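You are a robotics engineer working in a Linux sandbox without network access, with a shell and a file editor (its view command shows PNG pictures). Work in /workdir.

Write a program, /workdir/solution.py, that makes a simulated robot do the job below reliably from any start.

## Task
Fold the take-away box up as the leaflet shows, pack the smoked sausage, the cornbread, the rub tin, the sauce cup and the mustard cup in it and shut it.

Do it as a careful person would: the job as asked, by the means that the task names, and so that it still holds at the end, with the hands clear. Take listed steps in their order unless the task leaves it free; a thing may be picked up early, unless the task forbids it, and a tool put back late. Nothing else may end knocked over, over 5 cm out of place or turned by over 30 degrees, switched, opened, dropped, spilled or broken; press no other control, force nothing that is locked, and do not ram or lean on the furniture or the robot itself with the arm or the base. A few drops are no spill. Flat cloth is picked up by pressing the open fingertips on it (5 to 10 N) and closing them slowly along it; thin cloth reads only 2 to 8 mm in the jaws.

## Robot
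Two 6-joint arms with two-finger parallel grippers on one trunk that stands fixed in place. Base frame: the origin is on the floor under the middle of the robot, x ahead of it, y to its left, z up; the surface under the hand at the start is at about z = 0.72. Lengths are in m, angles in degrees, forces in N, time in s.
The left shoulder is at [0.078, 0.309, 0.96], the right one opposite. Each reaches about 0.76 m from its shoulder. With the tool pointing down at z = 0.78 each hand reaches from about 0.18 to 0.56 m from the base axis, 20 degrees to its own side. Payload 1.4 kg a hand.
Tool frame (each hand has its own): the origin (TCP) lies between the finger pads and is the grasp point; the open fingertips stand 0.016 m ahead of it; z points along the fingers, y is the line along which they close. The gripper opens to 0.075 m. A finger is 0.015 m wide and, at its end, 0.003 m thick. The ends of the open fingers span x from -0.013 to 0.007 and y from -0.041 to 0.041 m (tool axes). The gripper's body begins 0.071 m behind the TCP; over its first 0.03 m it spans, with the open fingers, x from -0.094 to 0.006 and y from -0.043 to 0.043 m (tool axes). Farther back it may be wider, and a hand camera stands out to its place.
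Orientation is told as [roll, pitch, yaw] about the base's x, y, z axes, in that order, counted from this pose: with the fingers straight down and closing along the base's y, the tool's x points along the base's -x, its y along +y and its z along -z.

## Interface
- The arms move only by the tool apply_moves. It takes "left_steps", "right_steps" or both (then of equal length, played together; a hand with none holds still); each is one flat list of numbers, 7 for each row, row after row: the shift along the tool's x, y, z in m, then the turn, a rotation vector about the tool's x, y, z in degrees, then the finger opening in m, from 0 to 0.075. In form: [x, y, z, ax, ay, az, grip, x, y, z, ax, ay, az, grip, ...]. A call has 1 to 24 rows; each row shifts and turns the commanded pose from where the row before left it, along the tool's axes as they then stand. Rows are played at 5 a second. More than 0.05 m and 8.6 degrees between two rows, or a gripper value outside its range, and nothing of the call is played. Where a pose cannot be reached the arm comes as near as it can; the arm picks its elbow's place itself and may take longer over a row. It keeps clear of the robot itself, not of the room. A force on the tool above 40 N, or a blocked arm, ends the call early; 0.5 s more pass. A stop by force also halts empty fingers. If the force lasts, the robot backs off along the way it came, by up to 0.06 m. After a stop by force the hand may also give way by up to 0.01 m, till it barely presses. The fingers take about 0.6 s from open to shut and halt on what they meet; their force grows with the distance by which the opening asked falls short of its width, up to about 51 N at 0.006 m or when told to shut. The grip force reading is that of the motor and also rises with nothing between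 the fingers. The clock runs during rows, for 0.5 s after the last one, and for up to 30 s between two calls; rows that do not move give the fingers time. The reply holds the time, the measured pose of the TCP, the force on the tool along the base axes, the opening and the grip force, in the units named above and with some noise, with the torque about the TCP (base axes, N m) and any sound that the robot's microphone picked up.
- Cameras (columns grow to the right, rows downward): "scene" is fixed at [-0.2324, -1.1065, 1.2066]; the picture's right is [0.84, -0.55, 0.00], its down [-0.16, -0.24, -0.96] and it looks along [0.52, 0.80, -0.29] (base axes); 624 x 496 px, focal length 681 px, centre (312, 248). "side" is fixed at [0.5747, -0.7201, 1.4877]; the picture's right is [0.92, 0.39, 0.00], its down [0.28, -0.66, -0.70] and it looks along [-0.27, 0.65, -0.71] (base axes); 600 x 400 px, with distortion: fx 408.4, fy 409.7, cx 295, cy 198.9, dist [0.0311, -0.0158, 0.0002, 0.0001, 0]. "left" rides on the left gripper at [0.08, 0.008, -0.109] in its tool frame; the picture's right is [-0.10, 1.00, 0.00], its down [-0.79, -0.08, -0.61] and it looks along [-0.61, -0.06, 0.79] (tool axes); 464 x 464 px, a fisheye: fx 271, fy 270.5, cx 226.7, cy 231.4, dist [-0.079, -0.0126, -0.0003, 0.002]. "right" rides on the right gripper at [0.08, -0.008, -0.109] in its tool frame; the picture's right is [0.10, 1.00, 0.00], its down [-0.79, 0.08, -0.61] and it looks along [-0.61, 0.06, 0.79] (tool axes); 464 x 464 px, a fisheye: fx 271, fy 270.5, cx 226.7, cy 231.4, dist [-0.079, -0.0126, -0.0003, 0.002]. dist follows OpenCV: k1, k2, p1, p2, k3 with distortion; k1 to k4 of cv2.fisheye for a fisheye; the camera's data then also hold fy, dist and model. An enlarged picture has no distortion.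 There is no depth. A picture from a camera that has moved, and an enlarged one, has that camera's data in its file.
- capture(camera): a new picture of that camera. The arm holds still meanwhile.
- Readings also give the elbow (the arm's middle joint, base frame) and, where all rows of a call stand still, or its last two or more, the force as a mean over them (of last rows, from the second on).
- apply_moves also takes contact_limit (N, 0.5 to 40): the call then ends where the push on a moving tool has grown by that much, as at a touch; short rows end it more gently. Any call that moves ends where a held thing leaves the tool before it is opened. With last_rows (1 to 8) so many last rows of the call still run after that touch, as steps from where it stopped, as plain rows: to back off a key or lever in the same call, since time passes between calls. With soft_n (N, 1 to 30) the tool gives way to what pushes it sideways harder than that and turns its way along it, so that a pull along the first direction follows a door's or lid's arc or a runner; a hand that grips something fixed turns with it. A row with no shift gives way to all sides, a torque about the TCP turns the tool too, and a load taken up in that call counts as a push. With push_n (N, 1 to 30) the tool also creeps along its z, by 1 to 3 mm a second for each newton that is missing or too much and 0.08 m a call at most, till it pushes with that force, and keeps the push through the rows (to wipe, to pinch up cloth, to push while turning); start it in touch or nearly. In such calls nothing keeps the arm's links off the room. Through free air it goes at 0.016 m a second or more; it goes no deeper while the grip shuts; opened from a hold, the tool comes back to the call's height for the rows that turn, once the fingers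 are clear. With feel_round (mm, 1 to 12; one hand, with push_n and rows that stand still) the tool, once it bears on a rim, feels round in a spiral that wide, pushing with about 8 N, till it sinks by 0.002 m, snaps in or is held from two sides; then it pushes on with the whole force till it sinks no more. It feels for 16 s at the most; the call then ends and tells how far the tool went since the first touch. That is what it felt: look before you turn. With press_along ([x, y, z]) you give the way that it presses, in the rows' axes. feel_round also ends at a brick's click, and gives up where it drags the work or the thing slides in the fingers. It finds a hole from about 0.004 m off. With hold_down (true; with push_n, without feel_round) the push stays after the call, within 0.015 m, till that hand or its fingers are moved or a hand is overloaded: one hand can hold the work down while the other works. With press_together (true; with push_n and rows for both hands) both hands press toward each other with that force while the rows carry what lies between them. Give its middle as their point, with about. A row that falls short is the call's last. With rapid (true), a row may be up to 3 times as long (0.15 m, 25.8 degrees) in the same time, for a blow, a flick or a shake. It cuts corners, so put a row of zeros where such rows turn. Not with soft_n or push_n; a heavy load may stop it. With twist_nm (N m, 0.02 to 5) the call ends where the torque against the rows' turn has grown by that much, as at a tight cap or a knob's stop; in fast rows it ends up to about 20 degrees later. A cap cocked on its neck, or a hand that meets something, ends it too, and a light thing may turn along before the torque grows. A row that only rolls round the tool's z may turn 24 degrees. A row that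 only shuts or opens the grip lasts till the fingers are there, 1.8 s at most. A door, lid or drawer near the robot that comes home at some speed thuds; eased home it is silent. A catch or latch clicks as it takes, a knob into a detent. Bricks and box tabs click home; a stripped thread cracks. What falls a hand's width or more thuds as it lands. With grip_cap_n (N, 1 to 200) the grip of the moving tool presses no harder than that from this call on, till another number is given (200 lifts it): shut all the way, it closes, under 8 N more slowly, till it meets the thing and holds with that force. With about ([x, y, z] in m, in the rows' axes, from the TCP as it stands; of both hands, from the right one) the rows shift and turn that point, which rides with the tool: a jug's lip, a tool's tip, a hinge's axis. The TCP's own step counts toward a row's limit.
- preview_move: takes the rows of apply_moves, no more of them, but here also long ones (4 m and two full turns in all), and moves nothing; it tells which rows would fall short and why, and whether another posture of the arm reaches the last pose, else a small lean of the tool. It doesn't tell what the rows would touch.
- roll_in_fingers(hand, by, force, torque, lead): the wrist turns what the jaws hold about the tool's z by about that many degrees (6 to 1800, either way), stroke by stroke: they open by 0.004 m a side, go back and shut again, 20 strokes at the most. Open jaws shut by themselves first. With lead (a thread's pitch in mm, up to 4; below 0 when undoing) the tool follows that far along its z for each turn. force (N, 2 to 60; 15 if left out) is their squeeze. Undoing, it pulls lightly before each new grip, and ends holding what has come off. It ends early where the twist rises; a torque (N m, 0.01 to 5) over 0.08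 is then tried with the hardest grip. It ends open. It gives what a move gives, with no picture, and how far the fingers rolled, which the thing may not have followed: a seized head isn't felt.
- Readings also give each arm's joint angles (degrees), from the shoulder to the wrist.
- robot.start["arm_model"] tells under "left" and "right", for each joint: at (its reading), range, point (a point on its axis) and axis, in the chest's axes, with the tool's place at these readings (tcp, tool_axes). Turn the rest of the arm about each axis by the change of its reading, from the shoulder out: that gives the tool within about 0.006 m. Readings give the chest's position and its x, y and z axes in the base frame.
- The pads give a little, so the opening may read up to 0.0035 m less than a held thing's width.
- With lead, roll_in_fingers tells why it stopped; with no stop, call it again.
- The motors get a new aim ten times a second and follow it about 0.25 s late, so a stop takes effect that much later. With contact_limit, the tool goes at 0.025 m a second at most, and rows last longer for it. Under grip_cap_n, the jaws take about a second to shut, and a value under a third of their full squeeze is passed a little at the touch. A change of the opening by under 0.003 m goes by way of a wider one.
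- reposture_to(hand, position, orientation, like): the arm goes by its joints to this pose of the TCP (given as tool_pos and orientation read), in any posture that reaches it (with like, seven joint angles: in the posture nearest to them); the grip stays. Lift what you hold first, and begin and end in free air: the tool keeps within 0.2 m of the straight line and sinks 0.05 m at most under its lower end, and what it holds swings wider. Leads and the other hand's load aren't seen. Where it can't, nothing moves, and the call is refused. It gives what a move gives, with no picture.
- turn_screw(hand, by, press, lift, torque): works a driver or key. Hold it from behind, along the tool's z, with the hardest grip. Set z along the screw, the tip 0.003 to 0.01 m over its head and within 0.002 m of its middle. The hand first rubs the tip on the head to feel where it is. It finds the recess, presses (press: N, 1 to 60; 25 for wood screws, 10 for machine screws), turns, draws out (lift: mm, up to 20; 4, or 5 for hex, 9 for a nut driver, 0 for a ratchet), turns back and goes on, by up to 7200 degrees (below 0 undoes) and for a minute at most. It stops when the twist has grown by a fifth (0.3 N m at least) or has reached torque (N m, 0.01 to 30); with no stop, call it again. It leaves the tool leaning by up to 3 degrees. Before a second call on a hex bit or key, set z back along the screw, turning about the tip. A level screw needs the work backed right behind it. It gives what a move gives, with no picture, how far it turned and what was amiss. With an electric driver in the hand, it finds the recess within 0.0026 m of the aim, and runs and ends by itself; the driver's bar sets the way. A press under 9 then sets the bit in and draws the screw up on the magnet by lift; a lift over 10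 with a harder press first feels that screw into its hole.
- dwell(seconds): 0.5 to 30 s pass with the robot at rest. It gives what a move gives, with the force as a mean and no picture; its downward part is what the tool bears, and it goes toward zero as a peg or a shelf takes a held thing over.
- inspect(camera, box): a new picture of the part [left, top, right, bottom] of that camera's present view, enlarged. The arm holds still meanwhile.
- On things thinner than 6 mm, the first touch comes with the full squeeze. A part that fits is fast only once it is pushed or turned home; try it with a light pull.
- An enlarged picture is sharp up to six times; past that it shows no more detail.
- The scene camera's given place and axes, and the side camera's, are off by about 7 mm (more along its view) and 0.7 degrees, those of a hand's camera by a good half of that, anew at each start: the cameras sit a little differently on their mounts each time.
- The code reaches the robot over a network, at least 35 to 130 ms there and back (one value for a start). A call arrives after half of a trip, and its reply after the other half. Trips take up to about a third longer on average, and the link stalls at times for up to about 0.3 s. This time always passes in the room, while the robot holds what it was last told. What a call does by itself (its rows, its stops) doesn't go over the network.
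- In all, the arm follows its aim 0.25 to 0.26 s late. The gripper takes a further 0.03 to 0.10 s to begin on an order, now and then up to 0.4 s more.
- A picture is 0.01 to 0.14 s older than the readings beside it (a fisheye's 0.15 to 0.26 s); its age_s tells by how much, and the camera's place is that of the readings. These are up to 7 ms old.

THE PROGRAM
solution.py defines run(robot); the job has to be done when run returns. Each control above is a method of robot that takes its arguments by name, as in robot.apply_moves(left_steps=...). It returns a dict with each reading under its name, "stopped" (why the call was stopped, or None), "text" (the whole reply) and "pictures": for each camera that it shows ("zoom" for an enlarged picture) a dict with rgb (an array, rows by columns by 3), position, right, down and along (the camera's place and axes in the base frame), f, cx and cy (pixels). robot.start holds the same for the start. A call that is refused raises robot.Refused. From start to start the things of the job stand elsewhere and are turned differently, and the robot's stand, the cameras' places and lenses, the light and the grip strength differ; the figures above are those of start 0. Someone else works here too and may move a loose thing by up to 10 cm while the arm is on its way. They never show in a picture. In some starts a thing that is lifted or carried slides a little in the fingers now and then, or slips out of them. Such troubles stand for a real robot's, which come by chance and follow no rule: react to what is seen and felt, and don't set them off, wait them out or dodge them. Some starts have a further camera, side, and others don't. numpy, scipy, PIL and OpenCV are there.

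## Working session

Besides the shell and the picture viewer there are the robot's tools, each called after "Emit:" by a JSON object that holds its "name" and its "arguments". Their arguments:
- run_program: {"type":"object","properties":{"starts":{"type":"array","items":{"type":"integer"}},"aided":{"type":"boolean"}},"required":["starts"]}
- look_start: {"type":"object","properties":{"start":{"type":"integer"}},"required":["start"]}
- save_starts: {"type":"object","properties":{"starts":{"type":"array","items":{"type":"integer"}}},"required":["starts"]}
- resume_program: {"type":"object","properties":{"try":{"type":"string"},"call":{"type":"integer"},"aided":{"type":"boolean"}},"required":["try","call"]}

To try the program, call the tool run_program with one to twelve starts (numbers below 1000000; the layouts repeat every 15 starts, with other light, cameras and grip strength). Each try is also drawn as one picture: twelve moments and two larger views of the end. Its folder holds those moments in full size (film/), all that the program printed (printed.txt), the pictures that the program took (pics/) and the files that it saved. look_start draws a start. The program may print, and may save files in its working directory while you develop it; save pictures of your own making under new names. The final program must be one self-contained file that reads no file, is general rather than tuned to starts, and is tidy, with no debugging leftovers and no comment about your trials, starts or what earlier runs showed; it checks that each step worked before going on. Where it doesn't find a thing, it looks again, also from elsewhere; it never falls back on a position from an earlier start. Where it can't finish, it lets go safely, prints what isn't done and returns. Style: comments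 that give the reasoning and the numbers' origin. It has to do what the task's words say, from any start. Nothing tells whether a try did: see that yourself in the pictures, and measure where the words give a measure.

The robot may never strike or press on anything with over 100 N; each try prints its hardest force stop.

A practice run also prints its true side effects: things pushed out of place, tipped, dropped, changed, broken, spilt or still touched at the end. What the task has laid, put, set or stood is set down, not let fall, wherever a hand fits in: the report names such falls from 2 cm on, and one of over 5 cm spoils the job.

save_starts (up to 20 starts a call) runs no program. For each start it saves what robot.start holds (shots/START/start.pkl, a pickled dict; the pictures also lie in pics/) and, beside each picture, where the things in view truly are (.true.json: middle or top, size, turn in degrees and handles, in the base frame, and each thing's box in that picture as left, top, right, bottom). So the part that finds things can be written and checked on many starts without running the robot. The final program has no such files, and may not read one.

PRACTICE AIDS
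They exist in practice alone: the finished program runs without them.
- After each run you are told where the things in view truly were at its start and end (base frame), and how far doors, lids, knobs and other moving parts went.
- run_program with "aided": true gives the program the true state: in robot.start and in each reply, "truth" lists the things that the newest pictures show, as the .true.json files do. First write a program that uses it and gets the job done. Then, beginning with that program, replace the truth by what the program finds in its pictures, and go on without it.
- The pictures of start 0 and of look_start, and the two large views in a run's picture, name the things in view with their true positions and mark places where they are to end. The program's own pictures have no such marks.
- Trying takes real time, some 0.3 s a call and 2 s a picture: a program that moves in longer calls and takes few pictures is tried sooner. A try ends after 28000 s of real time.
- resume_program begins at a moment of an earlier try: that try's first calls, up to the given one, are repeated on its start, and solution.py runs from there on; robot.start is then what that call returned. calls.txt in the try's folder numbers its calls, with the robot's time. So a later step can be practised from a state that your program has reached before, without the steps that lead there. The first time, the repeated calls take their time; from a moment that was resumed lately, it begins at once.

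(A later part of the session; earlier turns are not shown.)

```bash
cd /workdir && wc -l src/*.py && cat src/arm.py
```

```text
   187 src/arm.py
    40 src/box.py
   110 src/cam.py
    89 src/dev.py
    76 src/goods.py
   726 src/job.py
    97 src/kin.py
   214 src/late.py
   216 src/main.py
   227 src/pack.py
   148 src/plan.py
   279 src/see.py
  2409 total


# ---------------------------------------------------------------- driving the arms

JOINTS = [0, 1, 3, 4, 5, 6]
PLAY = rad([0.42, 1.2, 0.9, 0.85, 0.9, 0.95])
SLACK = rad([0.22, 0.11, 0.0, 0.09, 0.19, 0.2])
BIAS = rad([0.0, -0.2, -0.1, 0.0, 0.0, 0.0])
STIFF = np.array([67, 67, 60, 11, 14, 8.5])
TIP = np.array([0.0, 0.0, 0.016])
OPEN = 0.075
UP = np.array([0.0, 0.0, 1.0])


class Trouble(Exception):
    """A step didn't work out."""


class Arm:
    """Plans in the joints' true angles and queues rows; Rig.run plays them."""

    def __init__(self, start, side):
        self.side, self.s = side, 1 if side == 'right' else -1
        self.off = np.zeros(6)
        self.qc = rad(start[side + '_joint angles'])[JOINTS]
        self.read(start)
        self.qd, self.dir = self.q.copy(), np.zeros(6)
        self.grip, self.push, self.at = OPEN, np.zeros(3), TIP
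        self.rows, self.load = [], False

    def read(self, reply):
        if self.side + '_joint angles' not in reply:
            return
        self.qr = rad(reply[self.side + '_joint angles'])[JOINTS]
        self.qs = self.qr - SLACK * np.clip((self.qc - self.qr) / rad(0.4), -1, 1)
        self.width = reply[self.side + '_gripper_width']
        self.squeeze = reply[self.side + '_gripper_force']
        self.force = np.array(reply[self.side + '_ft_force'])

    @property
    def q(self): return self.qs + self.off

    @property
    def T(self): return fk(self.q, self.s)

    @property
    def aim(self): return fk(self.qd, self.s)

    def bend(self, q, push, at):
        """How far the soft joints must be driven past q to press with that force at the tool's point `at`."""
        return jacobian(q, self.s).T @ np.r_[push, np.cross(fk(q, self.s)[:3, :3] @ at, push)] / STIFF

    def most(self, q, push, at):
        """As much of a push as the arm can give: it counts as blocked with a joint 10 degrees short of its command,
        or the tool 0.11 m."""
        bend = self.bend(q, push, at)
        return push / max(1, np.abs(bend).max() / rad(8.5), norm(fk(q + bend, self.s)[:3, 3] - fk(q, self.s)[:3, 3]) / 0.095)

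    def follow(self, path, grip=None, push=None, at=None):
        """Queues joint angles row by row; opening and push glide to their new values on the way. A loaded hand stays shut."""
        n = len(path)
        grips = np.linspace(self.grip, self.grip if grip is None or self.load else grip, n + 1)[1:]
        pushes = np.linspace(self.push, self.push if push is None else push, n + 1)[1:]
        self.at = self.at if at is None else at
        for q, self.grip, self.push in zip(path, grips, pushes):
            self.dir = np.clip(self.dir + (q - self.qd) / rad(0.15), -1, 1)
            self.qd = q
            self.rows.append((q - self.off + BIAS + (PLAY + SLACK) * self.dir + self.bend(q, self.push, self.at), self.grip))
        return self

    def line(self, T, v=0.15, w=38, n=None, **more):
        A = self.aim
        n = n or int(5 * max(norm(T[:3, 3] - A[:3, 3]) / v, norm(logm(A[:3, :3].T @ T[:3, :3])) / rad(w))) + 1
        path, room = ik(between(A, T, np.arange(1, n + 1) / n), self.s)
        if room.min() < -0.03:
            raise Trouble('the %s arm cannot reach %s' % (self.side, T[:3, 3].round(3)))
        return self.follow(path, **more)

    def shift(self, d, **more):
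        return self.line(pose(d) @ self.aim, **more)

    def stay(self, n=1, **more):
        return self.follow([self.qd] * n, **more)

    def swing(self, q, **more):
        F = fk(np.linspace(self.qd, q, 13), self.s)
        turns = norm(logm(np.swapaxes(F[:-1, :3, :3], 1, 2) @ F[1:, :3, :3]))
        n = int(12 * max(norm(np.diff(F[:, :3, 3], axis=0)).max() / 0.044, turns.max() / rad(7.6))) + 1
        return self.follow(np.linspace(self.qd, q, n + 1)[1:], at=TIP, **more)


class Rig:
    def __init__(self, robot):
        self.robot, self.t, self.moved, self.adrift = robot, 0.0, 0.0, False
        self.arms = self.left, self.right = Arm(robot.start, 'left'), Arm(robot.start, 'right')

    def other(self, arm):
        return self.left if arm is self.right else self.right

    def call(self, name, **arguments):
        reply = getattr(self.robot, name)(**arguments)
        self.t = reply.get('t', self.t)
        if name in ('apply_moves', 'reposture_to'):
            self.moved = self.t
        for arm in self.arms:
            arm.read(reply)
        return reply

    def sync(self, arm, poses):
        """Rows are steps from the last command, so the command is first set to a known pose: the first that is granted."""
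        for T in poses:
            q = ik(T, arm.s)[0]
            try:
                self.call('reposture_to', hand=arm.side, position=T[:3, 3].tolist(), like=np.insert(np.degrees(q), 2, 0).tolist(),
                          orientation=Rot.from_matrix(T[:3, :3] @ DOWN).as_euler('xyz', degrees=True).tolist())
            except self.robot.Refused:
                log('refused', arm.side, T[:3, 3])
                continue
            arm.qc, arm.qd, arm.dir, arm.push, arm.rows = q, q + arm.off, np.zeros(6), np.zeros(3), []
            return
        raise Trouble('the %s arm finds no way to a first pose' % arm.side)

    def run(self, **options):
        """Plays the queued rows of both arms together."""
        queues = {arm: arm.rows for arm in self.arms if arm.rows}
        steps = {arm: [] for arm in queues}
        for arm in queues:
            arm.rows = []
        for i in range(max(map(len, queues.values()), default=0)):
            legs = {}
            for arm, rows in queues.items():
                q, grip = rows[min(i, len(rows) - 1)]
                last = steps[arm][-1][1] if steps[arm] else arm.qc
                q = np.clip(q, LIMITS[0] + 0.005, LIMITS[1] - 0.005)
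                legs[arm] = fk(last, arm.s), fk(q, arm.s), q, grip
            # A row may go 0.05 m and 8.6 degrees (0.150 rad) at the most.
            k = 1 + int(max(max(norm(A[:3, 3] - B[:3, 3]) / 0.049, norm(logm(A[:3, :3].T @ B[:3, :3])) / 0.148)
                            for A, B, _, _ in legs.values()))
            for arm, (A, B, q, grip) in legs.items():
                P = between(A, B, np.linspace(0, 1, k + 1))
                for j, D in enumerate(inv(P[:-1]) @ P[1:]):
                    row = np.r_[D[:3, 3], np.degrees(logm(D[:3, :3])), np.clip(grip, 0, OPEN)]
                    steps[arm].append((row, q if j == k - 1 else ik(P[j + 1], arm.s)[0]))
        done, total, missed = 0, max(map(len, steps.values()), default=0), 0.0
        while done < total:
            part = {arm: rows[done:done + 24] for arm, rows in steps.items()}
            for arm, rows in part.items():
                arm.qc = rows[-1][1]
            reply = self.call('apply_moves', **options, **{arm.side + '_steps': np.concatenate([r for r, _ in rows]).tolist()
                                                           for arm, rows in part.items()})
            if reply['stopped']:
                log('STOP', reply['stopped'][:90], [(a.side, np.degrees(a.qc - a.qr).round(1)) for a in steps])
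                for arm in self.arms:
                    arm.qc, arm.qd, arm.push = arm.qr, arm.q, np.zeros(3)
                raise Trouble('a move was stopped: ' + reply['stopped'][:90])
            lack = re.search(r'out of reach.*?row (\d+)(.*)', reply['text'])
            done += int(lack[1]) if lack else 24
            if lack:
                # The call ended with the row that fell short, so the command is that row's, or nearly; a little may be left out.
                log('SHORT', lack[0][:200])
                for arm, rows in steps.items():
                    arm.qc = rows[min(done, total) - 1][1]
                by = re.search(r'short by ([\d.]+) m and ([\d.]+) degrees', lack[2])
                missed += float(by[1]) + float(by[2]) / 500 + 0.001 if by else 1
                self.adrift = True
                if missed > 0.025:
                    raise Trouble('a move fell short' + lack[2][:90])

    def rest(self):
        """The soft joints creep on for about half a second after a call, and a fisheye picture is a quarter second old."""
        self.run()
        if self.t < self.moved + 0.75:
            self.call('dwell', seconds=0.8)

    def settle(self, *arms, tol=0.0012, tries=2):
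        """Nudges each joint that friction has left short of its aim."""
        for arm in arms:
            arm.stay(2)
        self.run()
        for _ in range(tries):
            for arm in arms:
                if norm(arm.aim[:3, 3] - arm.T[:3, 3]) > tol:
                    way = np.sign(arm.qd - arm.q) * (np.abs(arm.qd - arm.q) > rad(0.08))
                    lead = np.maximum((arm.qc + arm.off - arm.q - BIAS) * way, 0.85 * PLAY + SLACK)
                    arm.rows += [(np.where(way, arm.qd - arm.off + BIAS + way * lead, arm.qc), arm.grip)] * 2
                    arm.dir = np.where(way, way, arm.dir)
            self.run()
```

```bash
cd /workdir && cat src/pack.py && cat src/main.py && cat src/dev.py && cat t23.py opt.py mk.sh
```

```text
# ---------------------------------------------------------------- packing

GRASP, CLEAR = np.array([0, 0, 0.005]), 0.0055
LEANS = np.array([0, 12, -12, 24, -24, 36, -36, -46, -50, -53, -56])


class Packer(Closer):
    def see(self, view, name, least=0.55):
        """Notes where a good stands if the view shows it on the table, with outlines that agree that well."""
        found = [(agree, T) for agree, T in sightings(view, name) if agree > least and norm(T[:2, 3] - view.T[:2, 3]) < 0.5]
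        if found:
            self.goods[name] = max(found, key=lambda f: f[0])[1]
        return bool(found)

    def seek(self, name):
        """Looks for a good where it was, then in the box, on the boards and all over the table."""
        spots = [T[:3, 3] for T in (self.goods.get(name), self.B, *[board for board, half in self.fixed if half[2] < 0.02]) if T is not None]
        spots += [p for p in GRID[50:150:25, 15::35].reshape(-1, 3) if self.inland(p) > 0]
        self.goods.pop(name, None)
        for least in (0.55, 0.35):
            eyes = []
            for spot in spots[:1] + spots:
                try:
                    view = self.posed(self.shot(self.watch(np.r_[spot[:2], BOARD], 0.2, eyes[-1:])))
                except Trouble:
                    continue
                eyes.append(view.T[:3, 3])
                if self.see(view, name, least):
                    return
        raise Trouble('the %s is not to be seen' % name)

    def packed(self, name):
        """Whether it stands in the box, clear of where wings and flap come down and of the slots still empty."""
        if name not in self.goods:
            return False
        good, T = GOODS[name], inv(self.B) @ self.goods[name]
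        rim = apply(T, np.c_[good.outline, np.zeros(len(good.outline))])
        others = [GOODS[n].cuboid(pose([*GOODS[n].slot, 0])) for n in GOODS if n != name and n not in self.stowed]
        return (np.abs(rim[:, :2] - [0, 0.008]) < [0.085, 0.081]).all() and clearance(rim + 0.01 * UP, others).min() > -0.003

    def grasps(self, arm, name, T, opening, frame=np.eye(4)):
        """Ways for the hand to come down on a good of that pose, or with it; plan.choice is its lean about the jaws' axis."""
        good = GOODS[name]
        leans, spins = (a.ravel() for a in np.meshgrid(LEANS, np.arange(0, 360, good.turn or 10)))
        # The fingertips' lowest corner stays over the 2 mm rails between which the sausage lies. A hand that reaches far
        # leans far, its camera underneath; it grips higher up to keep that off the table.
        heights = np.maximum(CLEAR + 0.0065 * np.abs(np.sin(rad(leans))) + 0.011 * np.cos(rad(leans)), good.size[2] - 0.009)
        heights += np.interp(leans, [-55, -46], [0.004, 0])
        low = T @ tip_at(np.outer(heights, UP), RZ(spins) @ RY(leans) @ DOWN, GRASP)
        others = [GOODS[n].cuboid(U) for n, U in self.goods.items() if n != name]
        boards = [(pose(-0.018 * UP) @ U, half * [1, 1, 0]) for U, half in self.fixed if half[2] < 0.02]
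        plans = options(arm, np.stack([pose(0.095 * UP) @ low, low], 1), opening, (leans / 35) ** 2, [self.card(['floor']) + others + boards] * 2,
                        [thing for thing in self.fixed if thing[1][2] > 0.02], 150, frame)
        for plan in plans:
            plan.choice = leans[plan.index]
            plan.cost += short(gaps(plan.C[1], others)[:FINGERTIPS].min(), -0.002, 0.006)
        return plans

    def plan_carry(self, name, start, goal, arms=None):
        """The cost of the best way to take a good from one pose to another, and how to pick it up for that. It keeps its lean."""
        width, best = GOODS[name].size[1], NOTHING
        in_box = np.abs(apply(inv(self.B), start[:3, 3])[:2]).max() < 0.1
        for arm in arms or self.rig.arms:
            picks = self.grasps(arm, name, start, min(width + (0.016 if in_box else 0.03), OPEN))
            for put in self.grasps(arm, name, goal, width + 0.012) if picks else ():
                for pick in picks:
                    if pick.choice == put.choice:
                        cost = pick.cost + put.cost + 0.15 * np.abs(pick.q[0] - put.q[0]).max()
                        best = min(best, (cost, pick), key=lambda b: b[0])
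        return best

    def slot(self, name):
        return self.B @ pose([*GOODS[name].slot, CARD])

    def stopover(self, name):
        """A free spot of the table on which to change the grip, and the cost of going by way of it."""
        spots, others = GRID[44:130:7, ::7].reshape(-1, 3), [GOODS[n].cuboid(T) for n, T in self.goods.items() if n != name]
        spots = spots[(self.inland(spots) > 0.045) & (clearance(spots, self.card() + self.fixed + others) > GOODS[name].size[0] / 2 + 0.025)]
        way = norm(spots - self.goods[name][:3, 3]) + norm(spots - self.B[:3, 3])
        best = NOTHING
        for spot in spots[np.argsort(way)[:40]]:
            onward = self.plan_carry(name, pose([*spot[:2], TABLE], self.B[:3, :3]), self.slot(name))[0]
            # With the camera in the way it is let go a board's thickness over the table.
            for height, toll in ((TABLE, 0), (BOARD + 0.001, 1)) if onward < best[0] else ():
                T = pose([*spot[:2], height], self.B[:3, :3])
                best = min(best, (onward + toll + self.plan_carry(name, self.goods[name], T)[0], T), key=lambda b: b[0])
        return best

    def pick_up(self, name, goal):
        """Looks from right above a good till it is where the plan has it, and takes it. Returns the plan."""
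        for _ in range(4):
            cost, *pick = self.plan_carry(name, self.goods[name], goal)
            if cost > 40:
                raise Trouble('no way is found to carry the ' + name)
            pick, before = pick[0], self.goods[name]
            arm = pick.arm
            self.bring(pick)
            if not self.see(self.posed(self.shot(arm)), name, 0.45):
                self.seek(name)
                continue
            period, error = GOODS[name].turn or 1e-3, offset(before, self.goods[name])
            error[5] = rad((np.degrees(error[5]) + period / 2) % period - period / 2)
            T = moved(pick.T[1], error)
            if norm(error[:2]) < 0.025 and abs(error[5]) < rad(20) and ik(pose(np.outer([0, 0.085], UP)) @ T, arm.s)[1].min() > -0.02:
                break
        else:
            raise Trouble('the %s does not stay in view' % name)
        arm.line(pose(0.035 * UP) @ T)
        self.rig.settle(arm)
        arm.line(T, v=0.06)
        if name == 'smoked sausage':
            # Its grip has only 4 mm to spare either way, so the fingertips feel for the board first.
            arm.shift(-CLEAR * UP, v=0.03).stay(3, push=-4 * UP, at=TIP).stay(1)
            self.rig.run()
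            self.note('touch', arm)
            T = pose(np.clip(apply(arm.T, TIP)[2] - apply(T, TIP)[2] + CLEAR, -0.004, 0.006) * UP) @ T
            arm.stay(2, push=0 * UP).line(T)
            self.rig.settle(arm)
        for _ in range(3):
            self.rig.run()
            arm.stay(1, grip=0.0)
            self.rig.run(grip_cap_n=15)
            self.note('gripped ' + name, arm)
            # The rails are 0.024 m across, and would bring the whole board along.
            if name != 'smoked sausage' or not 0.0231 < arm.width < 0.027:
                break
            T = pose(0.002 * UP) @ T
            arm.stay(2, grip=pick.grip).line(T)
            self.rig.settle(arm)
        if not self.holding(arm, name) or arm.squeeze < 3:
            raise Trouble('the hand has missed the ' + name)
        arm.load = True
        arm.line(pose(0.085 * UP) @ T, v=0.1)
        return pick

    def holding(self, arm, name):
        return 0.6 * GOODS[name].size[1] < arm.width < GOODS[name].size[1] + 0.012

    def set_down(self, name, pick, goal):
        """Puts what the hand holds at that pose or, with none, in its slot."""
        arm, width = pick.arm, GOODS[name].size[1]
        frame = self.B if goal is None else np.eye(4)
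        puts = [put for put in self.grasps(arm, name, self.slot(name) if goal is None else goal, width + 0.012, frame) if put.choice == pick.choice]
        if not puts:
            raise Trouble('the hand does not get to the place for the ' + name)
        put = alone(puts)[1]
        self.bring(put)
        if goal is None:
            self.look(arm)
            frame = self.B
        if not self.holding(arm, name):
            raise Trouble('the %s has slipped' % name)
        T = frame @ put.T[1]
        arm.line(pose(0.035 * UP) @ T, v=0.12)
        self.rig.settle(arm)
        arm.line(pose(-0.001 * UP) @ T, v=0.06).stay(1)
        self.rig.run()
        self.note('down', arm)
        arm.load = False
        arm.stay(1, grip=min(arm.width + 0.012, OPEN)).line(pose(0.04 * UP) @ T, v=0.08).line(frame @ put.T[0])
        self.rig.run(grip_cap_n=200)
        self.goods[name] = self.slot(name) if goal is None else goal
        return arm

    def carry(self, name, goal=None):
        """Takes a good to that pose or to its slot. After a mishap a hand that still holds it tries again, and in the end puts it back."""
        start, pick = self.goods[name], self.pick_up(name, self.slot(name) if goal is None else goal)
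        for target in (goal, goal, goal, start):
            try:
                return self.set_down(name, pick, target)
            except Trouble as trouble:
                log('TROUBLE', trouble)
                pick.arm.load = pick.arm.load and self.holding(pick.arm, name)
                if not pick.arm.load:
                    raise
                self.recover()
                self.measure(None, 'floor')
        raise Trouble('the %s cannot be set down' % name)

    def pack(self, name):
        if name not in self.goods:
            self.seek(name)
        direct = self.plan_carry(name, self.goods[name], self.slot(name))[0]
        cost, *stop = self.stopover(name) if direct > 2 * GOOD else NOTHING
        log('PACK', name, '%.1f %.1f' % (direct, cost))
        shot = self.shot(self.carry(name, *stop[:int(cost + 2 < direct)]))
        match = self.locate(shot, reaches=())
        if match.score > SURE:
            self.adopt(match)
        if not self.see(self.posed(shot), name, 0.45):
            self.seek(name)
        if self.packed(name):
            self.stowed.add(name)
        self.note('packed %s %s %s' % (name, name in self.stowed, (apply(inv(self.B), self.goods[name][:3, 3]) * 1e3).round()))

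    def count_goods(self):
        """Looks into the box till all that was stowed has been seen there again; what hasn't is no longer counted as stowed."""
        unseen, eyes = set(self.stowed), []
        while unseen and len(eyes) < 3:
            shot = self.shot(self.watch(self.B[:3, 3], 0.16, eyes))
            eyes.append(self.sight.camera(*shot[:2])[:3, 3])
            self.sight.loosen(0.002, 0.6)
            match = self.locate(shot)
            if match.score > SURE:
                self.adopt(match)
                unseen -= {name for name in unseen if self.see(self.posed(shot), name, 0.45) and self.packed(name)}
        self.stowed -= unseen

    def pack_all(self):
        for _ in range(3 * len(GOODS)):
            if len(self.stowed) == len(GOODS):
                self.count_goods()
            left = [name for name in GOODS if name not in self.stowed]
            if not left:
                return
            # What lies askew in the box is in the way of the rest, and near things are in the way of those far off.
            where = {name: self.goods.get(name, pose([1, 0, 0]))[:2, 3] for name in left}
            name = min(left, key=lambda n: (norm(where[n] - self.B[:2, 3]) > 0.12, max(where[n][0], 0.62)))
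            try:
                self.pack(name)
            except Trouble as trouble:
                log('TROUBLE', trouble)
                self.recover()
                self.seek(name)
        raise Trouble('not packed: ' + ', '.join(name for name in GOODS if name not in self.stowed))


# ---------------------------------------------------------------- the job, step by step

EARS = ('front ear+', 'front ear-', 'back ear+', 'back ear-')
# The leaflet's steps. Within one the order is free. For each part: the angles it is to leave, and the least that will do.
STEPS = [{'side+': ({'side+': 93}, 90), 'side-': ({'side-': 93}, 90)},
         {ear: ({ear: 88}, 87 if 'back' in ear else 82) for ear in EARS},
         {'edge': ({'inner': 11}, 8)},
         {'front': ({'front': 90, 'top': 90, 'inner': 90}, 255)},
         {'flap': ({'flap': 70}, 60)},
         {'wing+': ({'wing+': 98}, 93), 'wing-': ({'wing-': 98}, 93)},
         {'raise': ({'back': 31, 'lid': 0}, 24)},
         {'shut': ({'back': 89, 'lid': 91}, 170)}]
FOLD_TO = {'wing': 170, 'flap': 128}
HOMES = {'wing': (0.52, 0.09, 145), 'raise': (0.43, 0, 197), 'shut': (0.4, -0.07, 200)}
LIFTED = 11


class Job(Packer):
    def plan(self, part):
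        if part in EARS:
            tuck = self.plan_tuck(part)
            if self.angles[part] > TWISTED:
                return tuck
            twist = self.plan_ear(part)
            return (max(twist[0], tuck[0]), *twist[1:])
        if part.startswith('side'):
            stroke = self.plan_side(part)
            if self.angles[part] > LIFTED:
                return stroke
            pinch = self.plan_pinch(part)
            return (max(pinch[0], stroke[0]), *pinch[1:])
        special = {'edge': lambda: self.plan_pinch('inner'), 'front': self.plan_front, 'raise': self.plan_raise, 'shut': self.plan_shut}
        return special.get(part, lambda: self.plan_pinch(part))()

    def reached(self, part):
        goal, least = next(step[part] for step in STEPS if part in step)
        return sum(self.angles[name] for name in (('front', 'top', 'inner') if part == 'edge' else goal)) >= least

    def slides(self, shifts, turns):
        """Those poses near the present one to which the box can be slid straight, clear of all else and well on the table."""
        places = unfold(self.angles)
        rim = apply(np.array([places[name] for name in MARK_PANEL[MARK_CREASE == '']]), MARK_MIDDLE[MARK_CREASE == ''])
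        at = lambda t: pose(self.B[:3, 3] + t * np.c_[shifts, np.zeros(len(shifts))], RZ(t * turns) @ self.B[:3, :3])
        room = [clearance(apply(at(t)[:, None], rim), self.fixed).min(1) for t in (0, 0.33, 0.67, 1)]
        # The floor has to bear the pins, and the blank's middle, which lies toward the lid, must not come near the edge.
        borne = self.inland(apply(at(1)[:, None], [[0, -0.05, 0], [0, 0.12, 0]])).min(1) > 0.055
        borne &= self.inland(apply(at(1)[:, None], [[x, y, 0] for x in (-0.09, 0.09) for y in (-0.08, 0.08)])).min(1) > 0
        return borne & (np.min(room[1:3], 0) > np.minimum(room[0], 0) - 0.004) & (room[3] > np.minimum(room[0], 0.004)), at(1)

    def place_for(self, parts, later):
        """The pose of the box from which one of these parts can be done well, and as many as may be of the others and the
        later ones, each given with the angles that it will start from."""
        B, angles, rng = self.B, self.angles, np.random.default_rng(0)

        def cost(goal, part, state, rough=True):
            self.B, self.angles, self.rough = goal, state, rough
            try:
                return self.plan(part)[0]
            finally:
                self.B, self.angles, self.rough = B, angles, False

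        # The search starts from where the box is and from where the arms do such a part best, the lid to the same side.
        x, y, yaw = HOMES.get(parts[0].rstrip('+-'), (0.43, 0, 185))
        y, yaw = (y, yaw) if B[1, 1] < 0 else (-y, 180 - yaw)
        tried, centres = [], np.array([(0, 0, 0), (x - B[0, 3], y - B[1, 3], np.degrees(logm(RZ(yaw) @ B[:3, :3].T)[2]))])
        for spread, count in (([0.06, 0.07, 14], 110), ([0.025, 0.03, 8], 50), ([0.012, 0.015, 4], 25)):
            moves = centres[rng.integers(len(centres), size=2000)] + rng.normal(size=(2000, 3)) * spread
            free, goals = self.slides(moves[:, :2], moves[:, 2])
            for move, goal in list(zip(moves[free], goals[free]))[:count]:
                costs = np.sort([min(cost(goal, part, angles), 60) for part in parts])
                score = 2 * costs[0] + np.minimum(costs[1:], 2 * GOOD).sum() / 2 + 3 * norm(move[:2]) + abs(move[2]) / 80
                for part, state in later:
                    score += min(cost(goal, part, state) if score < min(tried, default=[np.inf])[0] + 3 else np.inf, 2 * GOOD) / 3
                tried.append((score, *move))
            centres = np.array(sorted(tried)[:4] or [(0, 0, 0, 0)])[:, 1:]
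        best = NOTHING
        for _, *move in sorted(tried)[:8]:
            goal = self.slides(np.array([move[:2]]), np.array(move[2:]))[1][0]
            best = min(best, (min(cost(goal, part, angles, False) for part in parts) + self.plan_leg(goal)[0] / 3, goal), key=lambda b: b[0])
            if best[0] < GOOD:
                break
        return best

    def plan_leg(self, goal):
        """A drag to the goal or, where no hand reaches that far in one go, part of the way."""
        legs = []
        for share in (1, 0.6, 0.35):
            stop = between(self.B, goal, np.array([share]))[0]
            cost, *plan = self.plan_drag(stop)
            legs.append((cost + 6 * (1 - share), stop, *plan))
        return min(legs, key=lambda leg: leg[0])

    def move_box(self, goal):
        for _ in range(4):
            cost, *leg = self.plan_leg(goal)
            if cost > 30:
                return
            self.drag(*leg)
            if norm(offset(self.B, goal) / [0.015, 0.015, 1, 1, 1, rad(6)]) < 1:
                return

    def choose(self, parts, later):
        """The part that goes best and its plans, after moving the box if none goes well where it lies."""
        for moves_left in (2, 1, 0):
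            best, part = min(((self.plan(part), part) for part in parts), key=lambda b: b[0][0])
            log('PLAN', part, '%.1f' % best[0], [p.arm.side[0] for p in best[1:]])
            if best[0] < GOOD or not moves_left:
                break
            better = self.place_for(parts, later)
            log('PLACE %.1f' % better[0], *([better[1][:2, 3].round(3), np.degrees(np.arctan2(better[1][1, 0], better[1][0, 0])).round()] if better[1:] else []))
            if not better[0] < best[0] - 1.5:
                break
            self.move_box(better[1])
        if best[0] > 30:
            raise Trouble('no way is found to fold the ' + part)
        return part, best[1:]

    def hovers(self, plan):
        return norm(offset(plan.arm.aim, self.B @ plan.T[0]) / np.repeat([0.03, 0.15], 3)) < 1

    def crease(self, name, plan):
        """Pinches a panel up, and folds it on pass by pass."""
        for _ in range(9):
            if not self.hovers(plan):
                self.bring(plan)
                self.look(plan.arm)
            if self.angles[name] <= LIFTED:
                self.pinch_up(name, plan)
            elif name.startswith('side'):
                return
            else:
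                self.crimp(name, plan, FOLD_TO[name.rstrip('+-')])
            if self.reached(name):
                return

    def do(self, part, plans):
        if part in EARS:
            (self.tuck_ear if self.angles[part] > TWISTED else self.fold_ear)(part, *plans)
        elif len(plans) == 2 and part.startswith('side'):
            self.fold_side(part, *plans)
        elif part == 'edge':
            self.bring(*plans)
            self.look(plans[0].arm)
            self.pinch_up('inner', *plans)
        elif part == 'front':
            self.roll_front(*plans)
        elif part == 'raise':
            self.raise_lid(*plans)
        elif part == 'shut':
            self.shut_lid(*plans)
        else:
            self.crease(part, *plans)

    def ahead(self, i):
        """The next few parts after step i, each with the angles that it will start from."""
        state, later = dict(self.angles), []
        for k, step in enumerate(STEPS[i:]):
            later += [(part, dict(state)) for part in step if k]
            for goal, _ in step.values():
                state.update(goal)
        return later[:4]

    def review(self, part):
        """Finds the box again, and what has become of the creases that work on this part may have moved."""
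        names = {'edge': ['inner'], 'front': ['front', 'top', 'inner'], 'raise': ['back'], 'shut': ['back', 'lid'], None: ['floor']}.get(part, [part])
        if part in EARS:
            names.insert(0, PANELS[part][0])
        for i, name in enumerate(names):
            self.measure(None, name, names[i + 1:])

    def fold_up(self, i):
        step = STEPS[i]
        for _ in range(3 * len(step) + 3):
            parts = [part for part in step if not self.reached(part)]
            if not parts:
                return
            part = None
            try:
                part, plans = self.choose(parts, self.ahead(i))
                self.do(part, plans)
            except Trouble as trouble:
                log('TROUBLE', trouble)
                if 'no way is found' in str(trouble):
                    raise
                self.recover()
                self.sight.loosen(0.01, 3)
                self.review(part)
        if not all(map(self.reached, step)):
            raise Trouble('not folded far enough: ' + ', '.join(part for part in step if not self.reached(part)))

    def stages(self):
        """The whole job: what each stage is called, and what does it."""
        titles = ['folding the sides up', 'folding the ears in', 'lifting the inner wall', 'locking the front wall', 'creasing the flap',
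                  'creasing the wings', 'raising the back wall']
        folds = [(title, lambda i=i: self.fold_up(i)) for i, title in enumerate(titles)]
        return [('finding the blank', self.survey), *folds, ('packing the goods', self.pack_up), ('shutting the lid', lambda: self.fold_up(len(titles)))]

    def pack_up(self):
        """The box goes to where it can be shut while it is still empty; then it is filled."""
        try:
            self.choose(['shut'], [])
        except Trouble:
            self.recover()
            self.review(None)
        self.pack_all()

    def leave(self):
        """Both hands let go, and go clear of the work."""
        try:
            self.recover()
            for arm in sorted(self.rig.arms, key=lambda arm: -arm.aim[2, 3]):
                self.travel(arm, self.home(arm), OPEN)
        except Trouble as trouble:
            print('The hands stay where they are:', trouble)


import pickle, traceback, time
np.set_printoptions(precision=4, suppress=True, linewidth=200)
_LOG = open('log.txt', 'w')
def log(*a):
    print(*a, file=_LOG); _LOG.flush()
TN = {'front wall':'front','wall top':'top','inner wall':'inner','back wall':'back','lid':'lid','lid flap':'flap'}
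for _w,_t in (('right','+'),('left','-')):
    TN.update({_w+' side':'side'+_t,_w+' front ear':'front ear'+_t,_w+' back ear':'back ear'+_t,_w+' lid wing':'wing'+_t})
class Spy:
    def __init__(s, robot):
        s.r=robot; s.start=robot.start; s.Refused=robot.Refused; s.n=0; s.truth={}; s.fresh={}; s.heard=[]; s.take(robot.start)
    def take(s, r):
        s.last=r
        if 'truth' in r:
            s.fresh={t['name'].replace('take-away box ','').replace('take-away ',''):t for t in r['truth']}; s.truth.update(s.fresh)
        s.heard+=[l for l in r.get('text','').split('\n') if any(w in l for w in ('sound','click','heard','thud','microphone'))]
    def __getattr__(s, name):
        def f(**a):
            r=getattr(s.r,name)(**a); s.n+=1; s.take(r); return r
        return f
def true_B(job):
    b=job.rig.robot.truth['box']; return pose([*b['centre'][:2],.72],RZ(b['yaw']))
def true_angles(job):
    return {TN[n]:t['now'] for n,t in job.rig.robot.truth.items() if n in TN}

def note(job, tag='', *arms):
    sp=job.rig.robot; B=job.B; o=[]; mm=lambda v:','.join('%.0f'%(x*1e3) for x in v)
    for a in arms:
        T=inv(B)@a.T; c=apply(T,TIP); h=T[:3,1]*a.width/2
        o.append('%s %s e %s F %s w%.0f g%.0f'%(a.side[0],mm(c) if a.width<.012 else mm(c-h)+'/'+mm(c+h),mm(c-apply(inv(B)@a.aim,TIP)),mm(B[:3,:3].T@a.force/1e3),a.width*1e3,a.squeeze))
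    ang={TN[n]:t['now'] for n,t in sp.fresh.items() if n in TN}; seen=job.__dict__.setdefault('_seen',{})
    ch={n:v for n,v in ang.items() if abs(v-seen.get(n,0))>.9}; seen.update(ch); tail=''
    if 'box' in sp.fresh:
        b=sp.truth['box']; d=inv(job.__dict__.get('_B',true_B(job)))@true_B(job); y=np.degrees(logm(d[:3,:3])[2])
        if norm(d[:2,3])>.0015 or abs(y)>1.1: tail='| dB %s %.0f'%(mm(d[:2,3]),y); job._B=true_B(job)
        job.__dict__.setdefault('_B',true_B(job))
        if b['tilt']>0 or b['centre'][2]>.7225: tail+=' z%.0f t%.0f'%((b['centre'][2]-.721)*1e3,b['tilt'])
    log('%d t%.0f'%(sp.n,job.rig.t),tag,*o,'|',' '.join('%s=%.0f'%(n.replace(' ear','E'),v) for n,v in ch.items()),tail,*sp.heard); sp.heard=[]
Bench.note=note
_LOOKS=open('looks.pkl','wb')
_shot=Bench.shot
def shot(job,arm):
    r=_shot(job,arm); sp=job.rig.robot; S=job.sight; job._shots=job.__dict__.get('_shots',0)+1
    pickle.dump(dict(n=sp.n,side=arm.side,qs=r[1],pic=sp.last['pictures'][arm.side],x0=S.x,P0=S.P,mounts=S.mounts,angles=dict(job.angles),true=true_angles(job),fresh=[TN[n] for n in sp.fresh if n in TN],truth=sp.truth,width=arm.width),_LOOKS); _LOOKS.flush()
    return r
Bench.shot=shot
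_locate=Bench.locate
def locate(job,shot,*a,**k):
    m=_locate(job,shot,*a,**k); arm,qs,_=shot; S=job.sight; tip=lambda x:inv(box_pose(x[12:]))@fk(qs+x[S.joints(arm)],arm.s); d=offset(tip(S.x),tip(m.x))
    if m.score<20 or norm(d[:3])>.008: log('  look',job.rig.robot.n,arm.side[0],'s%.0f n%d %.2f'%(m.score,m.count,m.share),(d[:3]*1e3).round(),np.degrees(d[3:]).round(1))
    return m
Bench.locate=locate
_measure=Bench.measure
def measure(job,arm,name,unsure=()):
    n=job.__dict__.get('_shots',0); _measure(job,arm,name,unsure); sp=job.rig.robot; t={TN[k]:v['now'] for k,v in sp.fresh.items() if k in TN}
    job.note('measure %s %.0f (%d views)'%(name,job.angles.get(name,0),job._shots-n)+''.join(' !%s %.0f/%.0f'%(k,job.angles[k],v) for k,v in t.items() if abs(v-job.angles[k])>5 and k not in unsure))
Bench.measure=measure
def snap(job, p=(0,0,0.03), half=0.13, cam='scene'):
    job.rig.run()
    c=job.rig.robot.start['pictures'][cam]; d=apply(job.B,p)-c['position']; z=d@c['along']
    u,v=c['cx']+c['f']*(d@c['right'])/z,c['cy']+c['f']*(d@c['down'])/z; h=c['f']*half/z
    H,W=c['rgb'].shape[:2]; hw=h*W/H; u=np.clip(u,hw,W-hw); v=np.clip(v,h,H-h)
    return job.rig.call('inspect',camera=cam,box=[int(u-hw),int(v-h),int(u+hw),int(v+h)])
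def setup(robot):
    job=Job(Spy(robot)); job.survey(); job.note('survey %s %s'%(job.sight.x[12:].round(3),np.degrees(job.sight.x[:12]).round(1))); return job,job.rig,*job.rig.arms
def mark(job, name):
    job.rig.run(); sp=job.rig.robot
    d={k:v for k,v in job.__dict__.items() if k not in('rig','sight','views')}; d['S']=(job.sight.x,job.sight.P,job.sight.mounts)
    arms=[a.__dict__ for a in job.rig.arms]
    def plain(o):
        if isinstance(o,dict): return {k:plain(v) for k,v in o.items()}
        if isinstance(o,Arm): return '@'+o.side
        return o
    try: pickle.dump((sp.n,plain(d),arms,sp.start,sp.truth),open('mark_%s.pkl'%name,'wb')); log('MARK',name,sp.n)
    except Exception as e: log('mark failed',e)
def restore(robot):
    n,d,arms,start,truth=pickle.load(open(RESUME,'rb'))
    sp=Spy(robot); sp.start=start; sp.n=n; sp.truth={**truth,**sp.truth}; job=Job(sp)
    by={'@'+a.side:a for a in job.rig.arms}
    job.__dict__.update({k:by.get(v,v) if isinstance(v,str) else v for k,v in d.items()})
    job.sight.x,job.sight.P,job.sight.mounts=job.S
    for a,v in zip(job.rig.arms,arms): a.__dict__.update(v)
    return job,job.rig,*job.rig.arms
def begin(robot): return restore(robot) if robot.start['t']>1 else setup(robot)
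def run(robot):
    try: main(robot)
    except Exception: log(traceback.format_exc()[-700:])
def main(robot):
    job,rig,L,R=begin(robot); st=job.__dict__.get('phase',1)
    if 'FIRST' in globals() and 'phase' not in job.__dict__ and robot.start['t']>1: st=FIRST
    for i,(title,do) in list(enumerate(job.stages()))[st:LAST+1]:
        log('==',title); do(); snap(job,half=.2); job.note('done')
        job.phase=i+1; mark(job,'p%d'%(i+1))
    if LAST>8: job.leave(); snap(job,half=.2); job.note('end')
FIRST=5; LAST=9
#!/bin/bash
# usage: [R=NNN:mark] ./mk.sh test.py
cd /workdir; cat src/kin.py src/arm.py src/box.py src/plan.py src/cam.py src/see.py src/goods.py src/job.py src/late.py src/pack.py src/main.py src/dev.py "$@" > solution.py
if [ -n "$R" ]; then d=$(ls -d runs/${R%%:*}*|head -1); f=/workdir/$d/mark_${R##*:}.pkl; echo "RESUME='$f'" >> solution.py; echo $d $(grep "MARK ${R##*:} " $d/log.txt); else echo "RESUME=None" >> solution.py; fi
```

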